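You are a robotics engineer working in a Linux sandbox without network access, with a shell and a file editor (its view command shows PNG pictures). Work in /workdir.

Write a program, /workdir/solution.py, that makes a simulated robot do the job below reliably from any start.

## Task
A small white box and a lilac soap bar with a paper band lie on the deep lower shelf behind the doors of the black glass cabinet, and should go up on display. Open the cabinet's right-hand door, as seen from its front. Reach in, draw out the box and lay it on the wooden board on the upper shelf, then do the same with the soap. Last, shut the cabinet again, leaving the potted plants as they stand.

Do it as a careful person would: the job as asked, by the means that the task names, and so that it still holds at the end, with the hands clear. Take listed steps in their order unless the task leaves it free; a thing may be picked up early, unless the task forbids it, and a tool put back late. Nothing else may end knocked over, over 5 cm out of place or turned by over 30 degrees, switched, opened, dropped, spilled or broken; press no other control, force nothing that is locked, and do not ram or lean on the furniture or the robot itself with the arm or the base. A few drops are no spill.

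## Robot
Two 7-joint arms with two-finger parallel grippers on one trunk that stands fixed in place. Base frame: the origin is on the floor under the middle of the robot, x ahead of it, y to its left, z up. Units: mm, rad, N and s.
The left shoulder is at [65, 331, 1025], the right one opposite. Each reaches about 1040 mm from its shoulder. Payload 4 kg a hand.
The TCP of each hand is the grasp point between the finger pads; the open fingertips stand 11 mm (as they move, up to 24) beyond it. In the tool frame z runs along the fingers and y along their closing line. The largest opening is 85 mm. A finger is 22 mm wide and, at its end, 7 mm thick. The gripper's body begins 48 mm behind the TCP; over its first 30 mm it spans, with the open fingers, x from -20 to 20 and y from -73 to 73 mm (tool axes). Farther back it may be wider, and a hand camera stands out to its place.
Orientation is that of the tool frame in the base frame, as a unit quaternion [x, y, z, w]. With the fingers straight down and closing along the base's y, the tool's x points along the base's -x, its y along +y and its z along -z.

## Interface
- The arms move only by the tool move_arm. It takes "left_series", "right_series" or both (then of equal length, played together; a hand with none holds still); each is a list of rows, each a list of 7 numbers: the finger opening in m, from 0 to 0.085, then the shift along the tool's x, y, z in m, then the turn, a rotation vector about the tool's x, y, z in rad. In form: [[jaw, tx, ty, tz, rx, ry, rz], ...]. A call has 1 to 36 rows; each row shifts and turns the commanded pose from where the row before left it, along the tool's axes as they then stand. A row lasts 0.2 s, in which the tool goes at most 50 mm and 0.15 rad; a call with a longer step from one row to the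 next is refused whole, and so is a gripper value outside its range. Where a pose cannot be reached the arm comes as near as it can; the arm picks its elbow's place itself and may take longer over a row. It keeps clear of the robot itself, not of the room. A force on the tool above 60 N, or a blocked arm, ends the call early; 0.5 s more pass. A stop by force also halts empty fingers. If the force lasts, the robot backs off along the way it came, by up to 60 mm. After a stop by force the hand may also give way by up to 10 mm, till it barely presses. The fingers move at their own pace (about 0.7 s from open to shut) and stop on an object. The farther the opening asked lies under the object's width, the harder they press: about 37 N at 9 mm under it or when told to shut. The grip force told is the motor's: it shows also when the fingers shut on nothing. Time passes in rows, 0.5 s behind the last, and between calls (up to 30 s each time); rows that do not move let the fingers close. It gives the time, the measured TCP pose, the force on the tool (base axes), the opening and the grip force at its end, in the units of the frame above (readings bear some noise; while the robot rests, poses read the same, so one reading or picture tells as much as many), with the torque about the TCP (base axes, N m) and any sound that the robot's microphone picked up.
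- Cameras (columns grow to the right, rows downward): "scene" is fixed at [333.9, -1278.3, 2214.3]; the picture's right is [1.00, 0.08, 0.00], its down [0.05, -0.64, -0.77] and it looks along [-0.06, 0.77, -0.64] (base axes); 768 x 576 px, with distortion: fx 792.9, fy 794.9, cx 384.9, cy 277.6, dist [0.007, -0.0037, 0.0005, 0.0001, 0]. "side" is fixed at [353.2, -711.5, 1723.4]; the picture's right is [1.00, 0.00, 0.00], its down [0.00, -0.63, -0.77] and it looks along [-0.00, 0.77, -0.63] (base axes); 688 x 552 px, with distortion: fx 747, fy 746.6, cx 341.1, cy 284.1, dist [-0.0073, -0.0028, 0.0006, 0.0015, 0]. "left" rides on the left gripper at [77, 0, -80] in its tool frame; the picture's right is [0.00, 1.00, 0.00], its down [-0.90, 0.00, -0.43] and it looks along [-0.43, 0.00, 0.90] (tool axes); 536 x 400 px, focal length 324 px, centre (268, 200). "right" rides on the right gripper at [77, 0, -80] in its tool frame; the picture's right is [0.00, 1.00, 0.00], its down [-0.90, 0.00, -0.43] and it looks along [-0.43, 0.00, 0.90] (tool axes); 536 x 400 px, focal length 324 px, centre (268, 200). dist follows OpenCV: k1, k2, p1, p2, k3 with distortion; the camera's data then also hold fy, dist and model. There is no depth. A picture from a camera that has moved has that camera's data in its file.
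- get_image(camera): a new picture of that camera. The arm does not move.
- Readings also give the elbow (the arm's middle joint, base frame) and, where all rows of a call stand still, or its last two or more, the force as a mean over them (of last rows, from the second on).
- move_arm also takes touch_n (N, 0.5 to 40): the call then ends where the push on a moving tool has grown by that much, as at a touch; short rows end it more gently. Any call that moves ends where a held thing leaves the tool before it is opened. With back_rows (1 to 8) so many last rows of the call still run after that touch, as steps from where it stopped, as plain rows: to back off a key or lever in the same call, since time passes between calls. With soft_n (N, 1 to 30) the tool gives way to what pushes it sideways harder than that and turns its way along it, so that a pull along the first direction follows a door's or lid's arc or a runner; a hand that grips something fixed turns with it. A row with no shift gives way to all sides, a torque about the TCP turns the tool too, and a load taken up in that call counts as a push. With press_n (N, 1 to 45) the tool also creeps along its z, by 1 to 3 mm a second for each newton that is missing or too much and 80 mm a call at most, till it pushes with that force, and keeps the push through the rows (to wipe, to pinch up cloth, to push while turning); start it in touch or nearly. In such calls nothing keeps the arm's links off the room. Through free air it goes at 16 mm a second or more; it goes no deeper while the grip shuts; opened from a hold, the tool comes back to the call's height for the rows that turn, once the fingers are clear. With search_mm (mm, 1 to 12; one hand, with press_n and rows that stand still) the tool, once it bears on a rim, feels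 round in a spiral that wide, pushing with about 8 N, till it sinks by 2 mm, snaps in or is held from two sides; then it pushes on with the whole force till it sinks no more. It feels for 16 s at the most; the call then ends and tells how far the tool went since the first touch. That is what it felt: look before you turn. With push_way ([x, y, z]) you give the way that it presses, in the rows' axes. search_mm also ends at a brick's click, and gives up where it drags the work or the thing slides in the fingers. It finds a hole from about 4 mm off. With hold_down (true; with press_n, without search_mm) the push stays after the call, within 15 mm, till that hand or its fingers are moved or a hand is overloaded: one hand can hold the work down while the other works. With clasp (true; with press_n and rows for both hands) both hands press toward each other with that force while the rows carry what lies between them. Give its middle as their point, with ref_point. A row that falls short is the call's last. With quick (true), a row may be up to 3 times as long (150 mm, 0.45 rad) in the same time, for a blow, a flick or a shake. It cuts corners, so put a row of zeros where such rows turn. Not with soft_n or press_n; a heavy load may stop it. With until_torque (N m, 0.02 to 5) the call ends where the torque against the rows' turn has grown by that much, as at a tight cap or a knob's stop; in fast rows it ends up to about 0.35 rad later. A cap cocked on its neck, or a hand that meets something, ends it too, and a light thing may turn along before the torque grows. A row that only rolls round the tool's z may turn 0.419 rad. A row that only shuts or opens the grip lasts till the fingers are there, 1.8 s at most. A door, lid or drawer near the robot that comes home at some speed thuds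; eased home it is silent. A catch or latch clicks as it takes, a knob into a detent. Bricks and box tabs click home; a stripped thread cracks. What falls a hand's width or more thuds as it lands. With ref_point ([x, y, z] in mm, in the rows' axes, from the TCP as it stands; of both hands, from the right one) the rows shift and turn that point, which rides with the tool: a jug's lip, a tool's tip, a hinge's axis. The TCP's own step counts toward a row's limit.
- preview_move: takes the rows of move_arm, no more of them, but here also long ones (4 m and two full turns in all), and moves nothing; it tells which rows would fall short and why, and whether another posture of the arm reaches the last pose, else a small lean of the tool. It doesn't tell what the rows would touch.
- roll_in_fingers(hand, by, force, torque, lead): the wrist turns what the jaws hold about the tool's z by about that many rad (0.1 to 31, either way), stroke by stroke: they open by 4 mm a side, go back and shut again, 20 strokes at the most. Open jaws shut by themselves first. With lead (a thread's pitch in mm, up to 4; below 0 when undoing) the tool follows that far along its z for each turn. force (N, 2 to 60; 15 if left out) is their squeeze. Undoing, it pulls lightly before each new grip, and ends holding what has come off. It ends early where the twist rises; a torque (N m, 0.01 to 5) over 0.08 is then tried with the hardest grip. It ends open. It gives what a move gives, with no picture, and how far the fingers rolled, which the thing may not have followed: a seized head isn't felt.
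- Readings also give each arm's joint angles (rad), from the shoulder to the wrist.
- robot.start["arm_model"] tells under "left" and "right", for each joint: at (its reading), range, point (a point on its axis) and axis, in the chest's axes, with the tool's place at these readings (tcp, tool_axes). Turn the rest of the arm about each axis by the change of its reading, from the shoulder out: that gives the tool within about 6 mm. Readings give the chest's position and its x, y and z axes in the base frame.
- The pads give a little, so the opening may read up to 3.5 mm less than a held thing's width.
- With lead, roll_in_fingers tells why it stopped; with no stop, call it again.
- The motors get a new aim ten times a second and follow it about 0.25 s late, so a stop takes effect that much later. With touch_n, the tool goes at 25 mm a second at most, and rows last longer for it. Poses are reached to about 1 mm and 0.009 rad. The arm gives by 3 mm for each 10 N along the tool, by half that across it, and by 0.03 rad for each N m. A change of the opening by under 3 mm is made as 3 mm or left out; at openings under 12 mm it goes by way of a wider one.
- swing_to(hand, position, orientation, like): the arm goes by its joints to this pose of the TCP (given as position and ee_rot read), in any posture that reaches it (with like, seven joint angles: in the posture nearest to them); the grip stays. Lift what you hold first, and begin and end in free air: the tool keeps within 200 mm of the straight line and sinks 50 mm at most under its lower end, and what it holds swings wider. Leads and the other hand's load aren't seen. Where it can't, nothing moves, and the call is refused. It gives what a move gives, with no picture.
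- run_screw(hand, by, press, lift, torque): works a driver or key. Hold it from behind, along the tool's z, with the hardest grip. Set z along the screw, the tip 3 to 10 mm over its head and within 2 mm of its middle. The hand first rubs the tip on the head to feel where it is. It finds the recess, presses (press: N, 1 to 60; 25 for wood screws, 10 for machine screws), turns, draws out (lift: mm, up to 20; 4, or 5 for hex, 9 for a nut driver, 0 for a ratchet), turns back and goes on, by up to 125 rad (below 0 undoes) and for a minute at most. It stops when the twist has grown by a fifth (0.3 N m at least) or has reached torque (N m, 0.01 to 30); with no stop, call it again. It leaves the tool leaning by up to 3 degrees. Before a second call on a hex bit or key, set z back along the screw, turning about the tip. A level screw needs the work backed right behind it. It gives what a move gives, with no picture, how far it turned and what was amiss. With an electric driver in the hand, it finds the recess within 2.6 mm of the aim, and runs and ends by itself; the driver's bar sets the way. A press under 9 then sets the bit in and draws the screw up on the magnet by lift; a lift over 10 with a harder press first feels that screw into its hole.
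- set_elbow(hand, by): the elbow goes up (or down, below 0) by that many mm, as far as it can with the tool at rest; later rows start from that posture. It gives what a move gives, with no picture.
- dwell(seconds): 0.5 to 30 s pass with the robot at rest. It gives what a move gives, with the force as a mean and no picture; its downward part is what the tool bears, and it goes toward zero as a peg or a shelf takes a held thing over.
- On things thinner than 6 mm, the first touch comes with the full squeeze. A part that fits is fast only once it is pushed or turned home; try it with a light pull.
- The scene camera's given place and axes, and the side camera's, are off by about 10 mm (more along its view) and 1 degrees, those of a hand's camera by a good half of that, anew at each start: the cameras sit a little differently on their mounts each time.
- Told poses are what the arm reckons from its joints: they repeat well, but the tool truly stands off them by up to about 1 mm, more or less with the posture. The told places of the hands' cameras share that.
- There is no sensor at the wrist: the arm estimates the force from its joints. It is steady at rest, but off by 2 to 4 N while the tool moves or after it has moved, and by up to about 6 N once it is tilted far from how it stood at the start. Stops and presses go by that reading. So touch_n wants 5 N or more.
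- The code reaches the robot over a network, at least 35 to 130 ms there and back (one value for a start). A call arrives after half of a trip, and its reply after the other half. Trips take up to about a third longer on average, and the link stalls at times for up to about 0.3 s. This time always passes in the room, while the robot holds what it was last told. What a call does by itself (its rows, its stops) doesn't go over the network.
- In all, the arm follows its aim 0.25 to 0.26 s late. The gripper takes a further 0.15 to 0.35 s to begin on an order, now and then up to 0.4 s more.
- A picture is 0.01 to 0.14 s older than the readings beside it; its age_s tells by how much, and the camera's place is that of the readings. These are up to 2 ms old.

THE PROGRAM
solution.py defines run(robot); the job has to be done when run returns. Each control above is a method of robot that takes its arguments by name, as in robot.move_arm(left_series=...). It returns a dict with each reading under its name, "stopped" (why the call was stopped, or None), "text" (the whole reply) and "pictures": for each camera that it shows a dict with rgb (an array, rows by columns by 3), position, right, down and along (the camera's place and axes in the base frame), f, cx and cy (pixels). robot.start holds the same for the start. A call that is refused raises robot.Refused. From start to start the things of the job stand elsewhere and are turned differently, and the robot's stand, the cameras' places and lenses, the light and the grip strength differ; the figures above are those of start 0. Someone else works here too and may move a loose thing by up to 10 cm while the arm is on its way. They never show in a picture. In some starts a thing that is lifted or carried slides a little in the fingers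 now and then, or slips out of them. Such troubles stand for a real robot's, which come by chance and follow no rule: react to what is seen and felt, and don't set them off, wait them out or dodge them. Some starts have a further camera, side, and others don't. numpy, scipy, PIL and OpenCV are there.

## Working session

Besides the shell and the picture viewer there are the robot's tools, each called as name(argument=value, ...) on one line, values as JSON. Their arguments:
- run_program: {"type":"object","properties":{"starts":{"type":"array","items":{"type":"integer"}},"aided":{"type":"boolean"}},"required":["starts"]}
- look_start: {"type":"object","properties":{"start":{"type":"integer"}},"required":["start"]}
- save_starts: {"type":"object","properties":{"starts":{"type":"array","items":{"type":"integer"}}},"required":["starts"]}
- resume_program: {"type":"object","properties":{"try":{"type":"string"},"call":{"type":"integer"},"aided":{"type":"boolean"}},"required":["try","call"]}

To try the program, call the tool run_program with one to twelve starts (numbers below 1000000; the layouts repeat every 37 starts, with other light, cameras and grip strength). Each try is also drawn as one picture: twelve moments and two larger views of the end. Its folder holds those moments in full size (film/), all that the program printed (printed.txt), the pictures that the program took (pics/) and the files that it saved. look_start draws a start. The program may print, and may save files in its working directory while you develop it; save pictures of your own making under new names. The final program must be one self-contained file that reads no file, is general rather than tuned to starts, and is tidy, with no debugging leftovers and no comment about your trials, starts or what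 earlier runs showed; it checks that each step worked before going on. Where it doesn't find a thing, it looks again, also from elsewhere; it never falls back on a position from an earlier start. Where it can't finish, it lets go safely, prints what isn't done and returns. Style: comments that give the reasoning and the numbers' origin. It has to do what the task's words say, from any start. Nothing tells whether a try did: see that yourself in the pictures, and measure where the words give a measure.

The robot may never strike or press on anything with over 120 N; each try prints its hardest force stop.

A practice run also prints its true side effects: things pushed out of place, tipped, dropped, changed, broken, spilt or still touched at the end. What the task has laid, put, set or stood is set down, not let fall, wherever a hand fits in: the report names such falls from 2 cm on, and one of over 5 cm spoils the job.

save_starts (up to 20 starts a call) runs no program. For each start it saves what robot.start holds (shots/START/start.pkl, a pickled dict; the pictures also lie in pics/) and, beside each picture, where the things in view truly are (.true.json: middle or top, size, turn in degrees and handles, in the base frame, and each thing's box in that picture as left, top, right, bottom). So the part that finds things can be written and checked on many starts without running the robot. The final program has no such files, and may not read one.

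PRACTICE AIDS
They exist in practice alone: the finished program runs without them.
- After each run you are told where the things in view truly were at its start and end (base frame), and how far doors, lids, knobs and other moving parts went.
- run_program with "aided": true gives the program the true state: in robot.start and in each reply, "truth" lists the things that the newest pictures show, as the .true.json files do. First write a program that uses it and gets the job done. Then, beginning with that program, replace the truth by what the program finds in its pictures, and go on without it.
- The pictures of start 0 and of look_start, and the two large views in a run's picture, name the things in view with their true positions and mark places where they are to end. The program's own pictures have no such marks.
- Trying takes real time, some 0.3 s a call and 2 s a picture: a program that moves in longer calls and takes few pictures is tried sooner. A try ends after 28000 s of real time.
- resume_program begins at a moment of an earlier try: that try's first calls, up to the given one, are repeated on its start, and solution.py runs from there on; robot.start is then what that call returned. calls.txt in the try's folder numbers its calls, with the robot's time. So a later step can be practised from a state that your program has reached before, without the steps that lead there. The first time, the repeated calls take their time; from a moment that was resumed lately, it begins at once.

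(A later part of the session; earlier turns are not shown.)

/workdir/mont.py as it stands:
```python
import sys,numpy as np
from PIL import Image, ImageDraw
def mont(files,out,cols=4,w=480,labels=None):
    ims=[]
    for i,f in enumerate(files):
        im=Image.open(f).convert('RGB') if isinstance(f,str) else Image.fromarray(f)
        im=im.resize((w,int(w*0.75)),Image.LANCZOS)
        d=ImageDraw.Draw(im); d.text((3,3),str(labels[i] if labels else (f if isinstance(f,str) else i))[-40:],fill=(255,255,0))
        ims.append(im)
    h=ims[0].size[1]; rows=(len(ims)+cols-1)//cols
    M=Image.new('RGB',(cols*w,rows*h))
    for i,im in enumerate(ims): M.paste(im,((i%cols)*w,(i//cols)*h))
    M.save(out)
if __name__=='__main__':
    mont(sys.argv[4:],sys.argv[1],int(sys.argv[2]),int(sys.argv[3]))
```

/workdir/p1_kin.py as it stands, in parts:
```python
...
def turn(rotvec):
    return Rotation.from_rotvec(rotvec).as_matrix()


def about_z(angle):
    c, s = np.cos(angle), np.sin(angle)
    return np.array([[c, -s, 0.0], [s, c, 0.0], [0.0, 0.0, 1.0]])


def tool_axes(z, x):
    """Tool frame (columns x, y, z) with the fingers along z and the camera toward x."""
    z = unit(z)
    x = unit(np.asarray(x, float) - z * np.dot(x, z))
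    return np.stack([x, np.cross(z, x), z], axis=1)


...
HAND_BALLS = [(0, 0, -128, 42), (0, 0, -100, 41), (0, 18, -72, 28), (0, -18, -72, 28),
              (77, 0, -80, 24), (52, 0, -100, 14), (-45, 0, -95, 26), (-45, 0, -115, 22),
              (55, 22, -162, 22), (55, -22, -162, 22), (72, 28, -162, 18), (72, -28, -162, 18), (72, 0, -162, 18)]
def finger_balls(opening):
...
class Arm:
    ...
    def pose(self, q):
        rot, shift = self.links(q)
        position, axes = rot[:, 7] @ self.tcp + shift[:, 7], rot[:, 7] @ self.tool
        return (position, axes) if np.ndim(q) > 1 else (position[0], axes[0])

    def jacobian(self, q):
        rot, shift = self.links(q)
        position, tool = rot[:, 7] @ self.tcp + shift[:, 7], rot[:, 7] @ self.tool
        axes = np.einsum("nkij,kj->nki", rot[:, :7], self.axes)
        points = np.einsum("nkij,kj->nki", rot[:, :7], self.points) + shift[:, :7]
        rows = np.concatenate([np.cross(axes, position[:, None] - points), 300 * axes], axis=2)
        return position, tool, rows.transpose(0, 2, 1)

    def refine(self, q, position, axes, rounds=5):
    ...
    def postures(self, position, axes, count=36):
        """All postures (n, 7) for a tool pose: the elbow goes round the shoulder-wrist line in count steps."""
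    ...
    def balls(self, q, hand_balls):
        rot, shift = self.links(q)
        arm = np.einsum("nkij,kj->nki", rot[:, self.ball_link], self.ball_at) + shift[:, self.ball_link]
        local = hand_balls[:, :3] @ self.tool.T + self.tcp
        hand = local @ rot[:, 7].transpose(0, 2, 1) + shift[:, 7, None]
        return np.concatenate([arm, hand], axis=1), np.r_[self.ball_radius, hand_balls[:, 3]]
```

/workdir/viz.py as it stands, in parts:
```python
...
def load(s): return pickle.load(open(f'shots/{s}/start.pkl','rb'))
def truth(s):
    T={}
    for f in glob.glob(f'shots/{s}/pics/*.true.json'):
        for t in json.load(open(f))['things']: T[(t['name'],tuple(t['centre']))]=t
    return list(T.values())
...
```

View /workdir/tmp/m1.png

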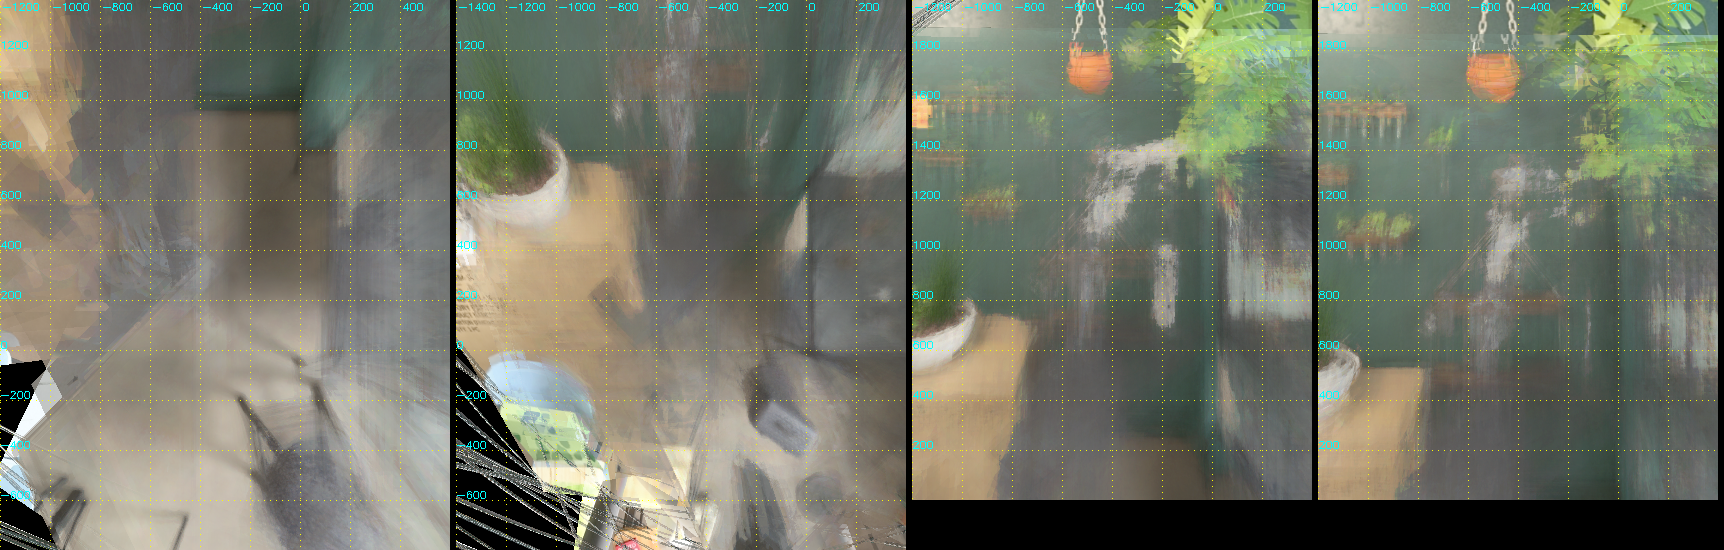

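View /workdir/tmp/m2.png

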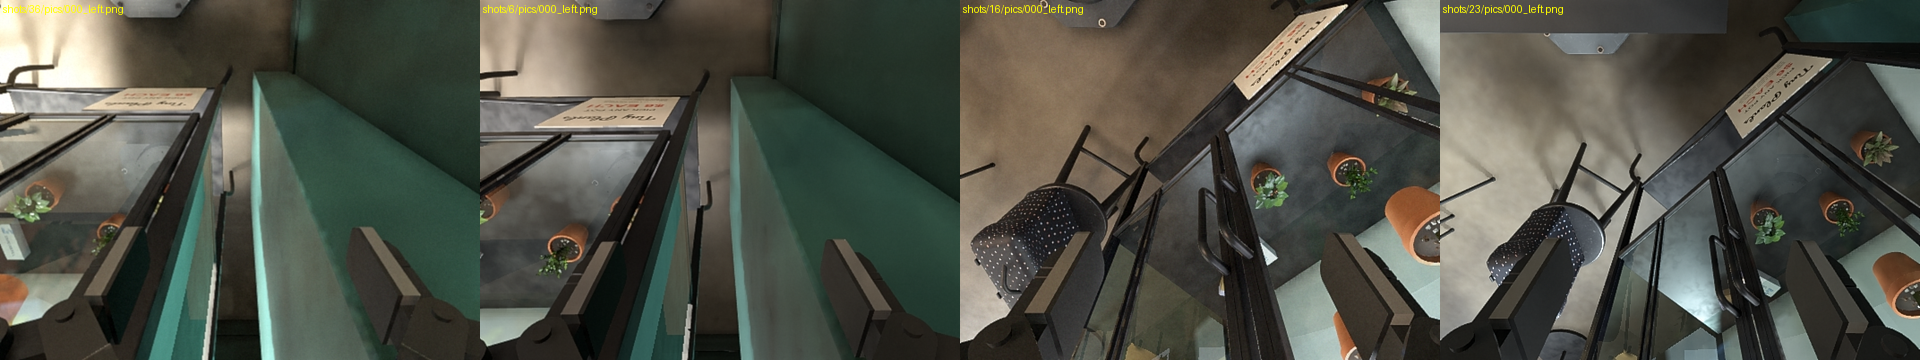

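```bash
cd /workdir; cat > p2_world.py <<'E'
from p1_kin import *

LOWER, UPPER, BOARD_TOP = 743.0, 1049.0, 1063.0
HANDLE = np.array([-30.0, 324.0, 1058.0])

CABINET = np.array([
    [(3, -28, 710), (420, 700, 743)],
    [(3, -28, 0), (420, 700, 230)],
    [(3, -28, 0), (38, 2, 743)],
    [(3, 670, 0), (38, 700, 743)],
    [(3, -28, 743), (420, 0, 1423)],
    [(400, -28, 743), (420, 700, 1423)],
    [(-2, -30, 1351), (425, 702, 1423)],
    [(85, 0, 1041), (400, 672, 1049)],
    [(-4, 336, 743), (15, 700, 1351)],
    [(-8, 380, 430), (10, 670, 715)],
    [(60, 300, 743), (400, 700, 860)],
    [(70, 305, 1049), (400, 700, 1170)],
], float)
FAR_HANDLE = np.array([[(-36, 342, 995), (0, 354, 1121)]], float)
ROOM = np.array([
    [(-2000, 900, 0), (500, 1200, 2500)],
    [(5, 700, 0), (500, 1200, 2500)],
    [(-2000, 500, 0), (-790, 1000, 1100)],
    [(-260, -520, 0), (130, -140, 830)],
    [(-620, 700, 1560), (-360, 1000, 2500)],
    [(-200, 140, 1600), (400, 560, 2100)],
    [(60, 200, 1423), (400, 560, 1700)],
], float)
DOOR = np.array([[(-4, 0, 743), (15, 336, 1351)]], float)
NEAR_HANDLE = np.array([[(-36, 318, 995), (0, 330, 1121)]], float)
TRUNK = np.array([
    [(-92, -452, 685), (172, 452, 741)],
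    [(-100, -100, 0), (100, 100, 700)],
    [(-85, -35, 740), (-15, 35, 1500)],
    [(-100, -110, 1460), (75, 110, 1640)],
], float)


class Frame:
    def __init__(self, x, y, yaw):
        self.origin, self.yaw, self.rot = np.array([x, y, 0.0]), yaw, about_z(yaw)

    def to_base(self, points):
        return np.asarray(points, float) @ self.rot.T + self.origin

    def from_base(self, points):
        return (np.asarray(points, float) - self.origin) @ self.rot

    def turned(self, angle):
        return Frame(*self.origin[:2], self.yaw + angle)


def box_distance(points, boxes):
    points, boxes = points.astype(np.float32), boxes.astype(np.float32)
    middle, half = boxes.mean(axis=1), (boxes[:, 1] - boxes[:, 0]) / 2
    outside, inside = 0.0, -np.inf
    for k in range(3):
        gap = np.abs(points[..., k] - middle[:, k].reshape((-1,) + (1,) * (points.ndim - 1))) - half[:, k].reshape((-1,) + (1,) * (points.ndim - 1))
        outside, inside = outside + np.maximum(gap, 0) ** 2, np.maximum(inside, gap)
    return (np.sqrt(outside) + np.minimum(inside, 0)).min(axis=0)


def ball_distance(a, radius_a, b, radius_b):
    squared = (a * a).sum(-1)[..., :, None] + (b * b).sum(-1)[..., None, :] - 2 * a @ np.swapaxes(b, -1, -2)
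    return (np.sqrt(np.maximum(squared, 0)) - radius_a[:, None] - radius_b).min(axis=(-1, -2))


class Space:
    """The room that one arm has, with everything else standing still."""

    def __init__(self, arm, solids, other_balls, opening=85.0, load=(), touchable=()):
        self.arm, self.solids, self.other, self.touchable = arm, solids, other_balls, touchable
        self.hand = np.array(HAND_BALLS + finger_balls(opening) + list(load), float)
        self.body_count = len(arm.ball_link) + len(HAND_BALLS)
        links = np.r_[arm.ball_link, np.full(len(self.hand), 7)]
        self.moving, self.far, self.near = links >= 2, links >= 5, links <= 2
        self.near[np.flatnonzero(links == 3)[2:7]] = True
        self.hand_only, self.fore = links == 7, np.flatnonzero(links == 4)[:4]

    def clearance(self, q):
        q = np.atleast_2d(q)
        if len(q) > 400:
            return np.concatenate([self.clearance(q[i:i + 400]) for i in range(0, len(q), 400)])
        at, radius = self.arm.balls(q, self.hand)
        moving, size = at[:, self.moving], radius[self.moving]
        room = (box_distance(moving, TRUNK) - size).min(axis=1)
        for frame, boxes in self.solids:
            room = np.minimum(room, (box_distance(frame.from_base(moving), boxes) - size).min(axis=1))
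        for frame, boxes in self.touchable:
            body = slice(5, self.body_count)
            room = np.minimum(room, (box_distance(frame.from_base(at[:, body]), boxes) - radius[body]).min(axis=1))
        if self.other is not None:
            room = np.minimum(room, ball_distance(moving, size, *self.other))
        return np.minimum(room, ball_distance(at[:, self.far], radius[self.far], at[:, self.near], radius[self.near]))


LEVER = np.array([700.0, 800.0, 500.0, 600.0, 280.0, 330.0, 90.0])


def sweep(a, b):
    return np.linalg.norm((b - a) * LEVER, axis=-1)


def between(a, b, step=14.0):
    return np.linspace(a, b, int(sweep(a, b) / step) + 2)


def find_path(space, start, goals, rng, effort=((30, 250), (20, 500), (12, 1500))):
    goals = np.atleast_2d(goals)
    ends = np.vstack([start, goals])
    ends_room = space.clearance(ends) - 2.0
    arm = space.arm
    for margin, rounds in effort:
        def free(q):
            asked = np.minimum(margin, (ends_room + 0.08 * sweep(q[:, None], ends)).min(axis=1))
            return space.clearance(q) >= asked

        def reach(a, b):
            line = between(a, b)
            for i in range(1, len(line), 24):
                good = free(line[i:i + 24])
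                if not good.all():
                    return line[i + np.argmin(good) - 1], False
            return b, True

        path = next(([start, g] for g in goals[np.argsort(sweep(goals, start))[:4]] if reach(start, g)[1]), None)
        if path:
            return path
        trees = [([start], [-1]), (list(goals), [-1] * len(goals))]
        for i in range(rounds):
            (nodes, parents), (others, other_parents) = trees[i % 2], trees[1 - i % 2]
            aim = rng.uniform(arm.low, arm.high)
            if rng.random() < 0.6:
                aim = np.clip(nodes[rng.integers(len(nodes))] + rng.normal(size=7) * rng.uniform(40, 200) / LEVER, arm.low, arm.high)
            near = int(np.argmin(sweep(np.array(nodes), aim)))
            aim = nodes[near] + (aim - nodes[near]) * min(1.0, 330 / sweep(nodes[near], aim))
            new = reach(nodes[near], aim)[0]
            if sweep(new, nodes[near]) < 25:
                continue
            nodes.append(new)
            parents.append(near)
            near = int(np.argmin(sweep(np.array(others), new)))
            got, joined = reach(others[near], new)
            if sweep(got, others[near]) > 25 or joined:
                others.append(got)
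                other_parents.append(near)
            if joined:
                halves = []
                for branch, links in trees:
                    k, half = len(branch) - 1, []
                    while k >= 0:
                        half.append(branch[k])
                        k = links[k]
                    halves.append(half)
                path = halves[0][::-1] + halves[1][1:]
                break
        if path:
            return shorten(path, lambda a, b: reach(a, b)[1], rng)
    return None


def shorten(path, passable, rng):
    def prune(path):
        kept, i = [path[0]], 0
        while i < len(path) - 1:
            i = next(j for j in range(len(path) - 1, i, -1) if j == i + 1 or passable(path[i], path[j]))
            kept.append(path[i])
        return kept

    path = prune(path)
    for _ in range(80):
        if len(path) < 3:
            break
        i = rng.integers(1, len(path) - 1)
        before, here, after = path[i - 1:i + 2]
        share = sweep(before, here) / (sweep(before, here) + sweep(here, after))
        moved = here + (before + share * (after - before) - here) * rng.random(7) * (rng.random(7) < 0.6)
        if passable(before, moved) and passable(moved, after):
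            path[i] = moved
    return prune(path)
E
cat > dev.py <<'E'
import pickle,time,os
from p2_world import *
np.set_printoptions(precision=3,suppress=True,linewidth=170)
def true_cab(things):
    d=[t for t in things if 'near door' in t['name']][0]
    p=np.array(d['pivot'][:2]);c=np.array(d['centre'][:2])
    a=np.arctan2(*(c-p)[::-1])-np.arctan2(168,6)-np.radians(d['now'])
    return Frame(p[0],p[1],np.radians(np.round(np.degrees(a)/15)*15))
def things_of(tr):
    if isinstance(tr,dict): tr=tr.get('things',tr)
    return tr
class Dev:
    def __init__(s,robot):
        s.robot=robot;s.r=robot.start;s.arms={h:Arm(robot.start,h) for h in ('left','right')};s.rng=np.random.default_rng(0)
        s.cab=true_cab(things_of(robot.start['truth']));s.door=0;s.shots=[]
    def q(s,h): return np.array(s.r[h+'_joint angles'])
    def space(s,h,**k):
        o='left' if h=='right' else 'right'
        at,r=s.arms[o].balls(s.q(o),np.array(HAND_BALLS+finger_balls(85),float))
        return Space(s.arms[h],[(s.cab,np.concatenate([CABINET,FAR_HANDLE,ROOM])),(s.cab.turned(s.door),np.concatenate([DOOR,NEAR_HANDLE]))],(at[0],r),**k)
    def swing(s,h,q):
        p,R=s.arms[h].pose(q);t0=s.r['t'];q0=s.q(h);w=time.time()
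        s.r=s.robot.swing_to(hand=h,position=p.tolist(),orientation=Rotation.from_matrix(R).as_quat().tolist(),like=q.tolist())
        print('swing',h,'dq',np.abs(q-q0).max().round(2),'err',s.q(h)-q,'dt %.1f'%(s.r['t']-t0),'wall %.1f'%(time.time()-w),s.r['stopped'],np.array(s.r[h+'_position'])-p)
    def go(s,h,p,R):
        sp=s.space(h);Q=s.arms[h].postures(p,R)
        if len(Q): c=sp.clearance(Q);Q=Q[c>min(30,c.max()-5)]
        if not len(Q) or c.max()<8: print('no posture');return False
        t=time.time();path=find_path(sp,s.q(h),Q,s.rng)
        if path is None: print('no path');return False
        print('path',len(path),'%.1f'%(time.time()-t))
        for q in path[1:]:
            try: s.swing(h,q)
            except s.robot.Refused as e: print('REFUSED',e);return False
        return True
    def look(s,h,eye,at,up=(0,0,1)):
        eye,at=s.cab.to_base(eye),s.cab.to_base(at)
        C=tool_axes(at-eye,s.cab.rot@up)@turn([0,0.4456,0])
        if s.go(h,eye-C@[77,0,-80],C): s.snap(h)
    def snap(s,h):
        p=s.robot.get_image(camera=h)['pictures'][h];p['reading']={k:v for k,v in s.r.items() if k not in('pictures','text')};p['hand']=h;s.shots.append(p)
        pickle.dump(s.shots,open('shots.pkl','wb'))
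E
cat > solution.py <<'E'
import sys;sys.path.insert(0,'/workdir')
from dev import *
def run(robot):
    d=Dev(robot)
    for eye,at in (((-250,330,1100),(0,330,1050)),((-150,200,1100),(0,330,1050)),((-300,250,1250),(0,250,950)),((-250,150,900),(0,0,750)),((-130,180,1250),(200,150,1050)),((-130,180,980),(280,150,750))):
        for up in ((0,0,1),): d.look('left',eye,at,up)
    for eye,at in (((-250,50,1100),(0,330,1050)),((-150,-100,1150),(0,100,1050)),((100,-250,1150),(100,100,1050)),((100,-250,980),(100,100,900))):
        d.look('right',eye,at)
E
```

```text
(no output)
```

run_program(starts=[10], aided=true)

```text
start 10: the program ran to its end; ended at 36 s after 13 calls; force stops 0; side effects: none; picture: runs/004_start10/film.png
truly, at the start (base frame, mm): glass plant cabinet near door middle [579.0, -98.0, 1047.0], turned to 0.0 degrees (shut 0.0, open 105.0); tape refill box middle [842.0, -50.0, 756.0], turned 0.0 degrees; serving board middle [818.0, -109.0, 1056.0], turned 16.0 degrees; lavender soap middle [809.0, -135.0, 756.0], turned -150.0 degrees; glass plant cabinet far door middle [579.0, 238.0, 1047.0], turned to 0.0 degrees (shut 0.0, open 105.0); tiny pilea middle [692.0, 206.0, 1100.0], turned -45.0 degrees; tiny fern middle [787.0, 80.0, 1105.0], turned -43.0 degrees
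truly, at the end (base frame, mm): glass plant cabinet near door middle [579.0, -98.0, 1047.0], turned to 0.0 degrees (shut 0.0, open 105.0); tape refill box middle [842.0, -50.0, 756.0], turned 0.0 degrees; serving board middle [818.0, -109.0, 1056.0], turned 16.0 degrees; lavender soap middle [809.0, -135.0, 756.0], turned -150.0 degrees; tiny pothos middle [711.0, 79.0, 795.0], turned 51.0 degrees; glass plant cabinet far door middle [579.0, 238.0, 1047.0], turned to 0.0 degrees (shut 0.0, open 105.0); tiny fern middle [787.0, 80.0, 1105.0], turned -43.0 degrees; tiny pilea middle [692.0, 206.0, 1100.0], turned -45.0 degrees; tiny fern middle [804.0, 204.0, 799.0], turned -49.0 degrees
truly, parts that move: glass plant cabinet near door turns from 0 (shut) to 105 (open) degrees: 0 at the start, 0 to 0 on the way, 0 at the end; glass plant cabinet far door turns from 0 (shut) to 105 (open) degrees: 0 at the start, 0 to 0 on the way, 0 at the end
path 2 0.0
REFUSED it found no way there; nothing moved
path 3 0.3
REFUSED it found no way there; nothing moved
no posture
path 3 0.3
swing left dq 0.78 err [-0.004  0.004 -0.003 -0.004  0.002  0.004  0.001] dt 3.9 wall 5.2 None [ 0.45  -0.257 -0.374]
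swing left dq 1.51 err [ 0.04  -0.001  0.046 -0.004 -0.025 -0.038 -0.029] dt 5.1 wall 8.7 None [ 0.083 -0.23   0.032]
path 3 0.3
swing left dq 4.69 err [-0.021 -0.001 -0.03  -0.003  0.004  0.011  0.007] dt 14.6 wall 24.5 None [-0.043  0.137  0.028]
swing left dq 0.58 err [-0.033  0.003 -0.045 -0.002  0.01   0.024  0.003] dt 2.4 wall 6.5 None [0.267 0.23  0.318]
path 3 0.2
swing left dq 0.5 err [ 0.015 -0.007  0.025  0.003 -0.004 -0.016 -0.004] dt 2.6 wall 5.8 None [-0.481  0.193 -0.558]
swing left dq 0.53 err [ 0.001 -0.     0.004 -0.003 -0.004 -0.004 -0.001] dt 2.5 wall 5.0 None [ 0.028  0.164 -0.504]
no posture
path 2 0.0
swing right dq 1.46 err [-0.053 -0.045 -0.092  0.     0.012 -0.082 -0.015] dt 5.1 wall 9.3 None [ 0.197  0.129 -0.266]
no posture
no posture
```

```bash
cd /workdir; ls runs/004_start10 runs/004_start10/pics; cat runs/004_start10/calls.txt | cut -c1-200 | head -5; python3 mont.py tmp/m1.png 2 800 $(ls runs/004_start10/pics/*.png | grep -v 000_)
```

```text
runs/004_start10:
calls.txt
film
film.png
pics
printed.txt
shots.pkl
solution.py

runs/004_start10/pics:
000_left.json
000_left.png
000_right.json
000_right.png
000_scene.json
000_scene.png
000_side.json
000_side.png
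006_left.json
006_left.png
010_left.json
010_left.png
014_left.json
014_left.png
017_right.json
017_right.png
1 3.9 s swing_to
2 9.0 s swing_to
3 9.1 s get_image
4 23.6 s swing_to
5 26.0 s swing_to
```

View /workdir/tmp/m1.png

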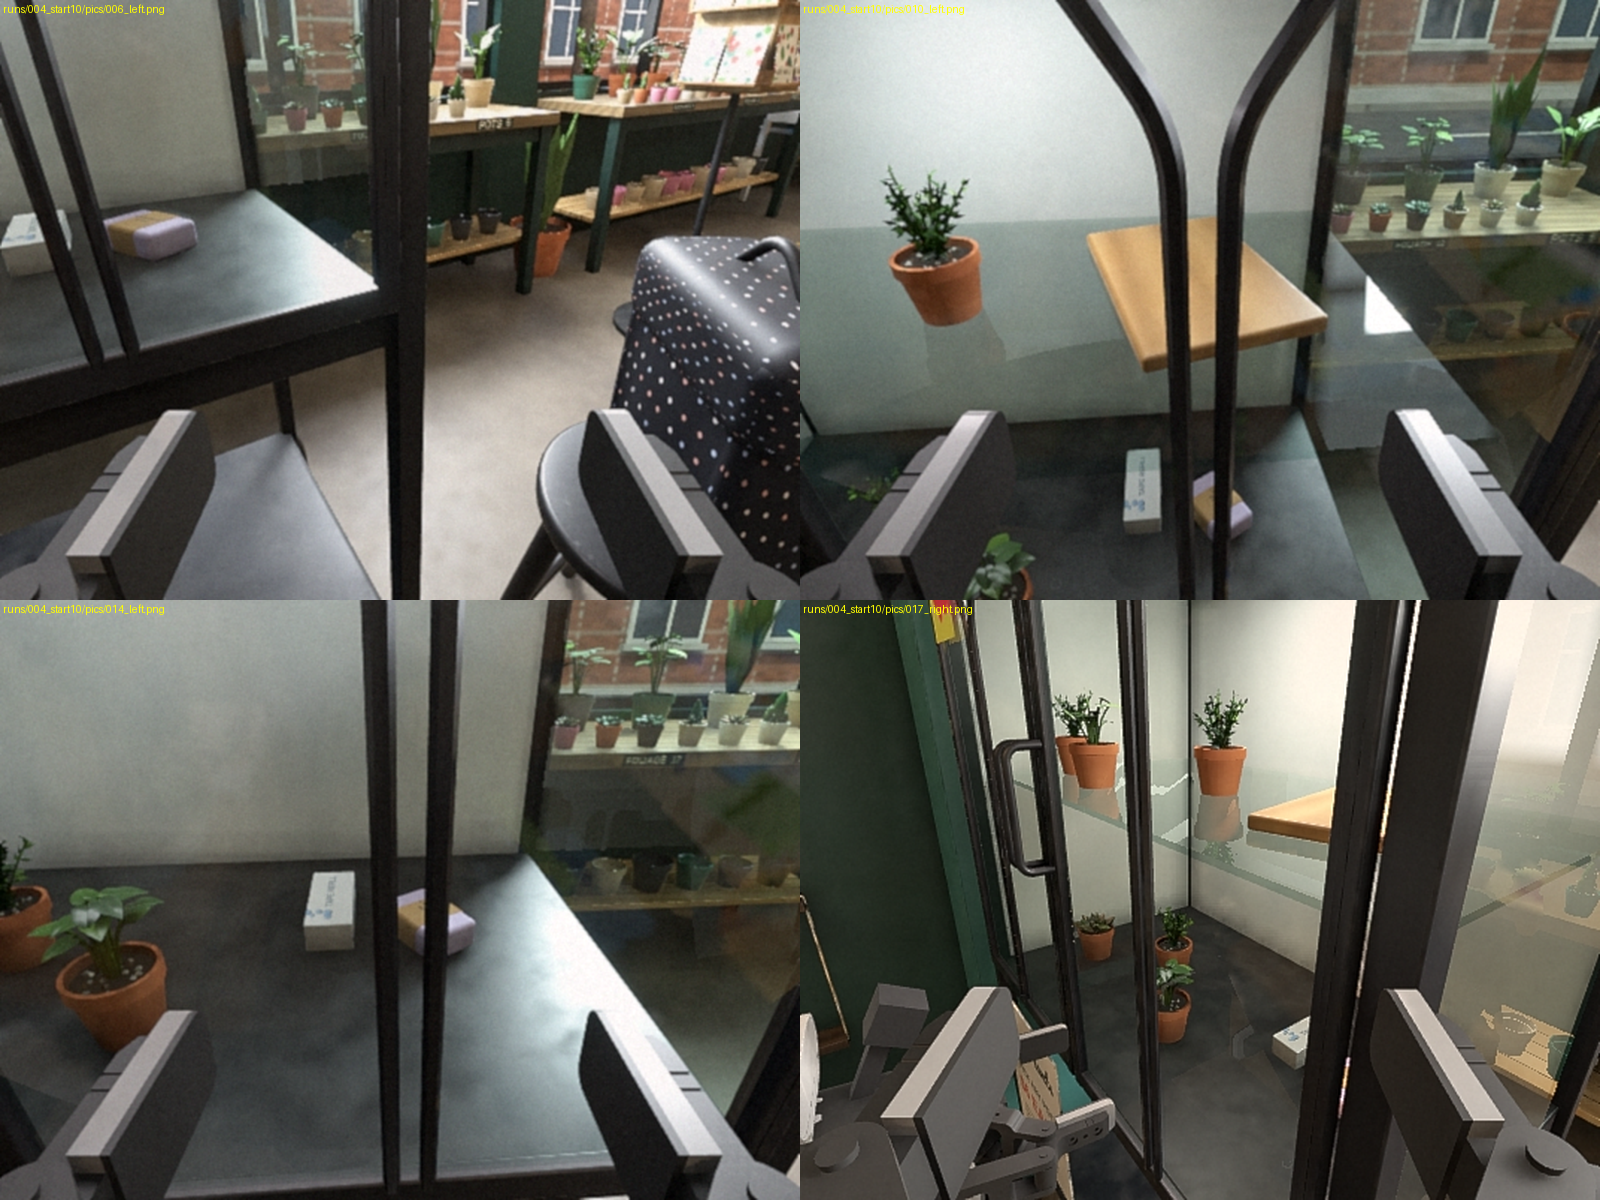

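```bash
cd /workdir; cat > solution.py <<'E'
import sys;sys.path.insert(0,'/workdir')
from dev import *
def run(robot):
    d=Dev(robot);log=[]
    def mv(h,rows,**k):
        q0=d.q(h);w=time.time();t0=d.r['t']
        d.r=robot.move_arm(**{h+'_series':rows},**k)
        log.append((h,q0,rows,d.q(h),d.r[h+'_position'],d.r[h+'_ee_rot']))
        a=d.arms[h];J=a.jacobian(q0)[2][0];n=np.linalg.svd(J)[2][-1];n*=np.sign(n[2])
        print(h,len(rows),np.array(rows[0][1:]),'q',d.q(h),'null %.3f'%(n@(d.q(h)-q0)),'dt %.1f wall %.1f'%(d.r['t']-t0,time.time()-w),d.r['stopped'])
    Z=[.085,0,0,0,0,0,0]
    def series(h):
        mv(h,[Z]);mv(h,[Z]*10)
        for ax,s,n in ((3,-.002,10),(3,.002,10),(3,-.02,1),(3,.02,1),(3,-.02,4),(3,.02,4),(2,.02,4),(2,-.02,4),(1,.02,3),(1,-.02,3),(6,.1,3),(6,-.1,3),(4,.05,3),(4,-.05,3)):
            row=list(Z);row[ax]=s;mv(h,[row]*n)
    d.look('left',(-250,150,900),(0,0,750));series('left')
    d.look('right',(-250,-100,1250),(0,0,1150));series('right')
    pickle.dump(log,open('log.pkl','wb'))
E
```

```text
(no output)
```

run_program(starts=[10], aided=true)

```text
start 10: the program ran to its end; ended at 59 s after 35 calls; force stops 0; side effects: none; picture: runs/005_start10/film.png
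truly, at the start (base frame, mm): glass plant cabinet near door middle [579.0, -98.0, 1047.0], turned to 0.0 degrees (shut 0.0, open 105.0); tape refill box middle [842.0, -50.0, 756.0], turned 0.0 degrees; serving board middle [818.0, -109.0, 1056.0], turned 16.0 degrees; lavender soap middle [809.0, -135.0, 756.0], turned -150.0 degrees; glass plant cabinet far door middle [579.0, 238.0, 1047.0], turned to 0.0 degrees (shut 0.0, open 105.0); tiny pilea middle [692.0, 206.0, 1100.0], turned -45.0 degrees; tiny fern middle [787.0, 80.0, 1105.0], turned -43.0 degrees
truly, at the end (base frame, mm): glass plant cabinet near door middle [579.0, -98.0, 1047.0], turned to 0.0 degrees (shut 0.0, open 105.0); tape refill box middle [842.0, -50.0, 756.0], turned 0.0 degrees; serving board middle [818.0, -109.0, 1056.0], turned 16.0 degrees; lavender soap middle [809.0, -135.0, 756.0], turned -150.0 degrees; tiny pothos middle [711.0, 79.0, 795.0], turned 51.0 degrees
truly, parts that move: glass plant cabinet near door turns from 0 (shut) to 105 (open) degrees: 0 at the start, 0 to 0 on the way, 0 at the end; glass plant cabinet far door turns from 0 (shut) to 105 (open) degrees: 0 at the start, 0 to 0 on the way, 0 at the end
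 q [ 1.529  1.312  0.188  2.079 -0.908 -1.545  0.   ] null -0.024 dt 1.2 wall 2.5 None
left 3 [ 0.   0.   0.   0.   0.  -0.1] q [ 1.471  1.304  0.122  2.077 -0.881 -1.599 -0.258] null 0.001 dt 1.2 wall 2.1 None
left 3 [0.   0.   0.   0.05 0.   0.  ] q [ 1.499  1.286  0.065  1.965 -1.08  -1.536 -0.122] null -0.006 dt 1.3 wall 2.3 None
left 3 [ 0.    0.    0.   -0.05  0.    0.  ] q [ 1.477  1.304  0.126  2.079 -0.885 -1.593 -0.26 ] null -0.007 dt 1.2 wall 2.2 None
no posture
right 1 [0 0 0 0 0 0] q [ 1.709 -0.127  1.073  1.272  0.12   1.929  2.546] null -0.000 dt 0.9 wall 2.3 None
right 10 [0 0 0 0 0 0] q [ 1.709 -0.127  1.073  1.272  0.12   1.929  2.546] null 0.000 dt 2.6 wall 4.9 None
right 10 [ 0.     0.    -0.002  0.     0.     0.   ] q [ 1.7   -0.087  1.124  1.187  0.086  1.991  2.599] null -0.012 dt 2.6 wall 5.4 None
right 10 [0.    0.    0.002 0.    0.    0.   ] q [ 1.696 -0.126  1.066  1.272  0.117  1.927  2.55 ] null -0.012 dt 2.6 wall 5.5 None
right 1 [ 0.    0.   -0.02  0.    0.    0.  ] q [ 1.688 -0.087  1.115  1.183  0.084  1.993  2.602] null -0.011 dt 0.8 wall 1.7 None
right 1 [0.   0.   0.02 0.   0.   0.  ] q [ 1.684 -0.122  1.059  1.272  0.115  1.927  2.553] null -0.012 dt 0.8 wall 1.5 None
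right 4 [ 0.    0.   -0.02  0.    0.    0.  ] q [ 1.653 -0.038  1.161  1.101  0.038  2.051  2.669] null -0.035 dt 1.3 wall 2.5 None
right 4 [0.   0.   0.02 0.   0.   0.  ] q [ 1.567 -0.15   0.932  1.436  0.122  1.791  2.529] null -0.176 dt 1.4 wall 3.2 None
right 4 [0.   0.02 0.   0.   0.   0.  ] q [ 1.553  0.038  0.939  1.332 -0.03   1.784  2.524] null -0.067 dt 1.4 wall 2.5 None
right 4 [ 0.   -0.02  0.    0.    0.    0.  ] q [ 1.588 -0.159  0.941  1.438  0.127  1.791  2.52 ] null 0.019 dt 1.4 wall 2.4 None
right 3 [0.02 0.   0.   0.   0.   0.  ] q [ 1.566 -0.288  0.653  1.534  0.183  1.827  2.257] null -0.048 dt 1.3 wall 1.9 None
right 3 [-0.02  0.    0.    0.    0.    0.  ] q [ 1.562 -0.147  0.935  1.433  0.119  1.792  2.538] null -0.042 dt 1.2 wall 2.8 None
right 3 [0.  0.  0.  0.  0.  0.1] q [ 1.492 -0.136  0.881  1.433  0.108  1.789  2.248] null -0.014 dt 1.2 wall 2.4 None
right 3 [ 0.   0.   0.   0.   0.  -0.1] q [ 1.59  -0.155  0.948  1.435  0.127  1.792  2.524] null 0.059 dt 1.2 wall 2.7 None
right 3 [0.   0.   0.   0.05 0.   0.  ] q [ 1.587 -0.045  0.955  1.393  0.168  1.857  2.55 ] null -0.016 dt 1.2 wall 2.3 None
right 3 [ 0.    0.    0.   -0.05  0.    0.  ] q [ 1.574 -0.15   0.939  1.435  0.124  1.792  2.527] null -0.015 dt 1.2 wall 2.3 None
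```

```bash
cd /workdir; cat > fitpol.py <<'E'
from dev import *
st=pickle.load(open('shots/10/start.pkl','rb'));arms={h:Arm(st,h) for h in ('left','right')}
log=pickle.load(open('runs/005_start10/log.pkl','rb'))
for h,q0,rows,q1,p1,r1 in log:
    a=arms[h];q=q0.copy();p,R=a.pose(q0)
    for row in rows:
        for k in range(4):
            p=p+R@np.array(row[1:4])*250;R=R@turn(np.array(row[4:])/4);q=a.refine(q,p,R)[0][0]
    q=a.refine(q,*a.pose(q1))[0][0]
    J=a.jacobian(q)[2][0];n=np.linalg.svd(J)[2][-1];n*=np.sign(n[2])
    print(h[0],len(rows),np.array(rows[0][1:]),'res %.3f'%(n@(q1-q)),'moved %.2f'%np.linalg.norm(q1-q0),'q',q1.round(2),'n',n.round(2))
E
python3 fitpol.py
```

```text
l 1 [0 0 0 0 0 0] res 0.001 moved 0.00 q [ 1.24  1.32 -0.16  2.07 -0.76 -1.82 -0.06] n [ 0.46 -0.09  0.56  0.02 -0.3   0.42 -0.45]
l 10 [0 0 0 0 0 0] res 0.000 moved 0.00 q [ 1.24  1.32 -0.16  2.07 -0.76 -1.82 -0.06] n [ 0.46 -0.09  0.56  0.02 -0.3   0.42 -0.45]
l 10 [ 0.     0.    -0.002  0.     0.     0.   ] res 0.194 moved 0.21 q [ 1.35  1.32 -0.08  2.11 -0.86 -1.78 -0.17] n [ 0.46 -0.1   0.55  0.02 -0.3   0.44 -0.44]
l 10 [0.    0.    0.002 0.    0.    0.   ] res 0.003 moved 0.08 q [ 1.33  1.31 -0.05  2.07 -0.82 -1.74 -0.14] n [ 0.47 -0.04  0.57  0.02 -0.26  0.45 -0.42]
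l 1 [ 0.    0.   -0.02  0.    0.    0.  ] res 0.003 moved 0.08 q [ 1.36  1.31 -0.07  2.11 -0.86 -1.78 -0.17] n [ 0.47 -0.05  0.56  0.02 -0.25  0.47 -0.41]
l 1 [0.   0.   0.02 0.   0.   0.  ] res 0.000 moved 0.08 q [ 1.33  1.31 -0.05  2.07 -0.82 -1.74 -0.14] n [ 0.47 -0.04  0.57  0.02 -0.26  0.45 -0.42]
l 4 [ 0.    0.   -0.02  0.    0.    0.  ] res 0.312 moved 0.45 q [ 1.59  1.34  0.01  2.21 -1.07 -1.73 -0.36] n [ 0.48 -0.09  0.54  0.02 -0.24  0.54 -0.36]
l 4 [0.   0.   0.02 0.   0.   0.  ] res 0.005 moved 0.33 q [ 1.48  1.31  0.12  2.08 -0.89 -1.6  -0.26] n [ 0.48  0.04  0.58  0.02 -0.2   0.48 -0.39]
l 4 [0.   0.02 0.   0.   0.   0.  ] res 0.004 moved 0.34 q [ 1.56  1.28  0.07  1.88 -1.   -1.5  -0.06] n [ 0.46  0.01  0.61  0.02 -0.25  0.5  -0.32]
l 4 [ 0.   -0.02  0.    0.    0.    0.  ] res 0.004 moved 0.34 q [ 1.48  1.31  0.13  2.08 -0.89 -1.59 -0.27] n [ 0.48  0.04  0.58  0.02 -0.2   0.49 -0.39]
l 3 [0.02 0.   0.   0.   0.   0.  ] res 0.002 moved 0.20 q [ 1.48  1.14  0.14  2.16 -0.86 -1.54 -0.21] n [ 0.49  0.04  0.62  0.02 -0.12  0.45 -0.39]
l 3 [-0.02  0.    0.    0.    0.    0.  ] res 0.003 moved 0.21 q [ 1.48  1.31  0.13  2.07 -0.89 -1.59 -0.27] n [ 0.48  0.04  0.58  0.02 -0.2   0.49 -0.39]
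l 3 [0.  0.  0.  0.  0.  0.1] res -0.023 moved 0.28 q [ 1.53  1.31  0.19  2.08 -0.91 -1.54  0.  ] n [ 0.48  0.08  0.58  0.02 -0.17  0.5  -0.38]
l 3 [ 0.   0.   0.   0.   0.  -0.1] res 0.002 moved 0.28 q [ 1.47  1.3   0.12  2.08 -0.88 -1.6  -0.26] n [ 0.48  0.04  0.58  0.02 -0.2   0.48 -0.4 ]
l 3 [0.   0.   0.   0.05 0.   0.  ] res 0.004 moved 0.28 q [ 1.5   1.29  0.06  1.96 -1.08 -1.54 -0.12] n [ 0.47  0.01  0.6   0.02 -0.23  0.53 -0.28]
l 3 [ 0.    0.    0.   -0.05  0.    0.  ] res 0.003 moved 0.28 q [ 1.48  1.3   0.13  2.08 -0.88 -1.59 -0.26] n [ 0.48  0.04  0.58  0.02 -0.19  0.48 -0.39]
r 1 [0 0 0 0 0 0] res -0.000 moved 0.00 q [ 1.71 -0.13  1.07  1.27  0.12  1.93  2.55] n [ 0.8  -0.19  0.45  0.01  0.21  0.03 -0.28]
r 10 [0 0 0 0 0 0] res 0.000 moved 0.00 q [ 1.71 -0.13  1.07  1.27  0.12  1.93  2.55] n [ 0.8  -0.19  0.45  0.01  0.21  0.03 -0.28]
r 10 [ 0.     0.    -0.002  0.     0.     0.   ] res -0.008 moved 0.14 q [ 1.7  -0.09  1.12  1.19  0.09  1.99  2.6 ] n [ 0.8  -0.15  0.51  0.01  0.17  0.01 -0.22]
r 10 [0.    0.    0.002 0.    0.    0.   ] res -0.008 moved 0.14 q [ 1.7  -0.13  1.07  1.27  0.12  1.93  2.55] n [ 0.8  -0.19  0.45  0.01  0.21  0.03 -0.28]
r 1 [ 0.    0.   -0.02  0.    0.    0.  ] res -0.008 moved 0.14 q [ 1.69 -0.09  1.12  1.18  0.08  1.99  2.6 ] n [ 0.8  -0.15  0.52  0.01  0.17  0.01 -0.21]
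r 1 [0.   0.   0.02 0.   0.   0.  ] res -0.009 moved 0.14 q [ 1.68 -0.12  1.06  1.27  0.12  1.93  2.55] n [ 0.8  -0.18  0.47  0.01  0.2   0.02 -0.27]
r 4 [ 0.    0.   -0.02  0.    0.    0.  ] res -0.153 moved 0.29 q [ 1.65 -0.04  1.16  1.1   0.04  2.05  2.67] n [ 0.79 -0.13  0.55  0.01  0.15  0.   -0.18]
r 4 [0.   0.   0.02 0.   0.   0.  ] res -0.130 moved 0.53 q [ 1.57 -0.15  0.93  1.44  0.12  1.79  2.53] n [ 0.79 -0.21  0.42  0.01  0.23  0.04 -0.32]
r 4 [0.   0.02 0.   0.   0.   0.  ] res -0.036 moved 0.26 q [ 1.55  0.04  0.94  1.33 -0.03  1.78  2.52] n [ 0.67  0.02  0.74  0.01 -0.03  0.    0.06]
r 4 [ 0.   -0.02  0.    0.    0.    0.  ] res 0.056 moved 0.28 q [ 1.59 -0.16  0.94  1.44  0.13  1.79  2.52] n [ 0.79 -0.16  0.51  0.01  0.18  0.02 -0.25]
r 3 [0.02 0.   0.   0.   0.   0.  ] res -0.014 moved 0.43 q [ 1.57 -0.29  0.65  1.53  0.18  1.83  2.26] n [ 0.79 -0.18  0.38  0.01  0.21  0.07 -0.38]
r 3 [-0.02  0.    0.    0.    0.    0.  ] res -0.018 moved 0.44 q [ 1.56 -0.15  0.94  1.43  0.12  1.79  2.54] n [ 0.79 -0.17  0.5   0.01  0.19  0.03 -0.26]
r 3 [0.  0.  0.  0.  0.  0.1] res -0.019 moved 0.30 q [ 1.49 -0.14  0.88  1.43  0.11  1.79  2.25] n [ 0.79 -0.14  0.53  0.01  0.16  0.02 -0.22]
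r 3 [ 0.   0.   0.   0.   0.  -0.1] res 0.055 moved 0.30 q [ 1.59 -0.16  0.95  1.44  0.13  1.79  2.52] n [ 0.79 -0.16  0.51  0.01  0.18  0.02 -0.24]
r 3 [0.   0.   0.   0.05 0.   0.  ] res -0.011 moved 0.14 q [ 1.59 -0.04  0.96  1.39  0.17  1.86  2.55] n [ 0.75 -0.07  0.66  0.01  0.07  0.01 -0.08]
r 3 [ 0.    0.    0.   -0.05  0.    0.  ] res -0.011 moved 0.14 q [ 1.57 -0.15  0.94  1.44  0.12  1.79  2.53] n [ 0.79 -0.17  0.49  0.01  0.19  0.03 -0.26]
```

```bash
cd /workdir; cat > feas.py <<'E'
from dev import *
import viz
stands={}
rows=[]
for s in range(37):
    T=viz.truth(s);cab=true_cab(T);key=(int(cab.origin[0]),int(cab.origin[1]),int(round(np.degrees(cab.yaw))))
    stands.setdefault(key,[]).append(s)
    for t in T:
        if 'door' not in t['name']: rows.append((t['name']+('U' if t['centre'][2]>1000 else 'L')+(str(int(cab.from_base(t['centre'])[1]//120)) if 'tiny' in t['name'] else ''),cab.from_base(t['centre'])))
if __name__=='__main__':
  for n in sorted({r[0] for r in rows}):
    a=np.array([r[1] for r in rows if r[0]==n]);print(n,len(a),a.min(0).round(),a.max(0).round())
  st=viz.load(0);arms={h:Arm(st,h) for h in ('left','right')}
  def grip(az,pitch): 
    return tool_axes([np.cos(az)*np.cos(pitch),np.sin(az)*np.cos(pitch),-np.sin(pitch)],[0,0,1])
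  for key,ss in stands.items():
    cab=Frame(key[0],key[1],np.radians(key[2]));print(key,ss)
    for door in ((55,) if key[0]==423 else (60,75,95)):
      for h in arms:
        o='left' if h=='right' else 'right'
        at,r=arms[o].balls(np.array([0,-.3,0,.5,0,.5,0]),np.array(HAND_BALLS,float))
        sp=Space(arms[h],[(cab,np.concatenate([CABINET[1:],FAR_HANDLE,ROOM])),(cab.turned(np.radians(door)),np.concatenate([DOOR,NEAR_HANDLE]))],(at[0],r),60,touchable=[(cab,CABINET[:1])])
        out=[]
        for P in ((230,215,769),(300,215,769),(220,100,769),(320,100,769),(120,130,1089),(300,130,1089)):
            ok=[]
            for az in range(-70,71,10):
                for pitch in (30,38,45):
                    Q=arms[h].postures(cab.to_base(P),cab.rot@grip(np.radians(az),np.radians(pitch)),24)
                    if len(Q) and sp.clearance(Q).max()>12: ok.append(az);break
            out.append('%4d..%-4d'%(min(ok),max(ok)) if ok else '    --    ')
        if any('..' in x for x in out): print('   door',door,h[0],*out)
E
time python3 feas.py
```

```text
golden monsteraU 2 [  -4.  351. 1741.] [  -3.  352. 1741.]
lavender soapL 37 [197.  87. 756.] [322. 142. 756.]
serving boardU 37 [ 114.   63. 1056.] [ 296.  194. 1056.]
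stoolL 4 [ -65. -314.  223.] [ -65. -314.  223.]
tape refill boxL 37 [217. 199. 756.] [321. 236. 756.]
tiny fernL3 2 [229. 470. 799.] [269. 470. 799.]
tiny fernU2 21 [ 185.  326. 1105.] [ 272.  346. 1105.]
tiny fernU4 20 [ 116.  573. 1107.] [ 204.  593. 1107.]
tiny pileaU3 27 [  90.  453. 1100.] [ 176.  472. 1100.]
tiny pothosL2 10 [127. 344. 795.] [196. 345. 795.]
tiny pothosL3 1 [175. 365. 795.] [175. 365. 795.]
tiny succulentL4 1 [136. 593. 778.] [136. 593. 778.]
(473, -166, 0) [0, 3, 18]
   door 60 l    0..40      0..40    -70..0     -60..10    -40..-10   -50..10  
   door 60 r     --         --         --         --      -40..-20      --    
   door 75 l    0..40      0..40    -70..0     -60..10    -40..0     -50..10  
   door 75 r     --         --         --         --      -40..0        --    
   door 95 l    0..40      0..40    -70..0     -60..10    -40..10    -50..10  
   door 95 r     --         --         --         --      -40..10       --    
(664, 217, 45) [1, 16, 23]
   door 60 l    0..40      0..20    -70..0     -70..10    -40..-10   -60..10  
   door 75 l    0..40      0..40    -70..0     -70..10    -40..0     -60..10  
   door 75 r     --         --         --         --      -10..0        --    
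   door 95 l    0..40      0..40    -70..0     -70..10    -40..10    -60..10  
   door 95 r     --         --         --         --      -10..10       --    
(523, -16, 0) [2, 4, 8]
   door 60 l    0..40      0..30    -70..0     -70..10    -40..-10   -60..10  
   door 75 l    0..40      0..30    -70..0     -70..10    -40..0     -60..10  
   door 95 l    0..40      0..30    -70..0     -70..10    -40..10    -60..10  
   door 95 r     --         --         --         --      -20..10       --    
(523, -216, 0) [5, 11, 12, 13, 17, 21]
   door 60 l    0..30      0..30    -50..0     -50..0     -40..-10   -40..10  
   door 60 r    0..0        --         --         --      -40..-10      --    
   door 75 l    0..30      0..30    -50..0     -50..0     -40..0     -40..10  
   door 75 r    0..0        --         --         --      -40..0        --    
   door 95 l    0..40      0..30    -50..0     -50..0     -40..10    -40..10  
   door 95 r    0..30      0..10    -50..0        --      -40..10    -20..0   
(423, -416, 0) [6, 36]
   door 55 l    0..20      0..10    -40..-10      --      -40..-10   -20..-10 
   door 55 r     --         --         --         --      -40..-10      --    
(664, 5, 45) [7, 14, 20, 22, 26, 28, 29, 30, 33]
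   door 60 l    0..40      0..40    -50..0     -60..10    -40..-10   -40..10  
   door 60 r    0..30      0..0     -40..0        --      -40..-10      --    
   door 75 l    0..40      0..40    -50..0     -60..10    -40..0     -40..10  
   door 75 r    0..30      0..10    -40..0        --      -40..0        --    
   door 95 l    0..40      0..40    -50..0     -60..10    -40..10    -40..10  
   door 95 r    0..30      0..10    -40..0        --      -40..10       --    
(629, 40, 45) [9, 19]
   door 60 l    0..40      0..40    -70..0     -70..10    -40..-10   -50..10  
   door 60 r    0..20       --      -40..0        --      -40..-10      --    
   door 75 l    0..40      0..40    -70..0     -70..10    -40..0     -50..10  
   door 75 r    0..30      0..10    -40..0        --      -40..0       0..0   
   door 95 l    0..40      0..40    -70..0     -70..10    -40..10    -50..10  
   door 95 r    0..30      0..10    -40..0        --      -40..10      0..0   
(573, -266, 0) [10, 15, 31, 35]
   door 60 l    0..20      0..10    -40..0     -30..-30   -40..-10   -30..-10 
   door 60 r    0..10       --      -30..-10      --      -40..-10      --    
   door 75 l    0..20      0..10    -40..0     -30..-30   -40..0     -30..-10 
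   door 75 r    0..20       --      -40..0        --      -40..0        --    
   door 95 l    0..20      0..10    -40..0     -30..-30   -40..10    -30..-10 
   door 95 r    0..40      0..30    -60..0     -40..0     -40..10    -30..10  
(664, 76, 45) [24, 25, 27, 32]
   door 60 l    0..40      0..40    -70..0     -70..10    -40..-10   -50..10  
   door 60 r    0..10       --      -20..-20      --      -40..-10      --    
   door 75 l    0..40      0..40    -70..0     -70..10    -40..0     -50..10  
   door 75 r    0..20       --      -30..0        --      -40..0        --    
   door 95 l    0..40      0..40    -70..0     -70..10    -40..10    -50..10  
   door 95 r    0..20       --      -30..0        --      -40..10       --    
(523, -416, 0) [34]
   door 60 l    0..0        --      -40..-20      --      -40..-10      --    
   door 60 r    0..20      0..10    -40..-10      --      -40..-10   -30..-10 
   door 75 l    0..0        --      -40..-20      --      -40..0        --    
   door 75 r    0..30      0..40    -40..0     -40..10    -40..0     -40..10  
   door 95 l    0..0        --      -40..-20      --      -40..0        --    
   door 95 r    0..40      0..40    -70..0     -60..10    -40..10    -50..10  
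real	0m30.946s
user	0m27.095s
sys	0m4.038s
```

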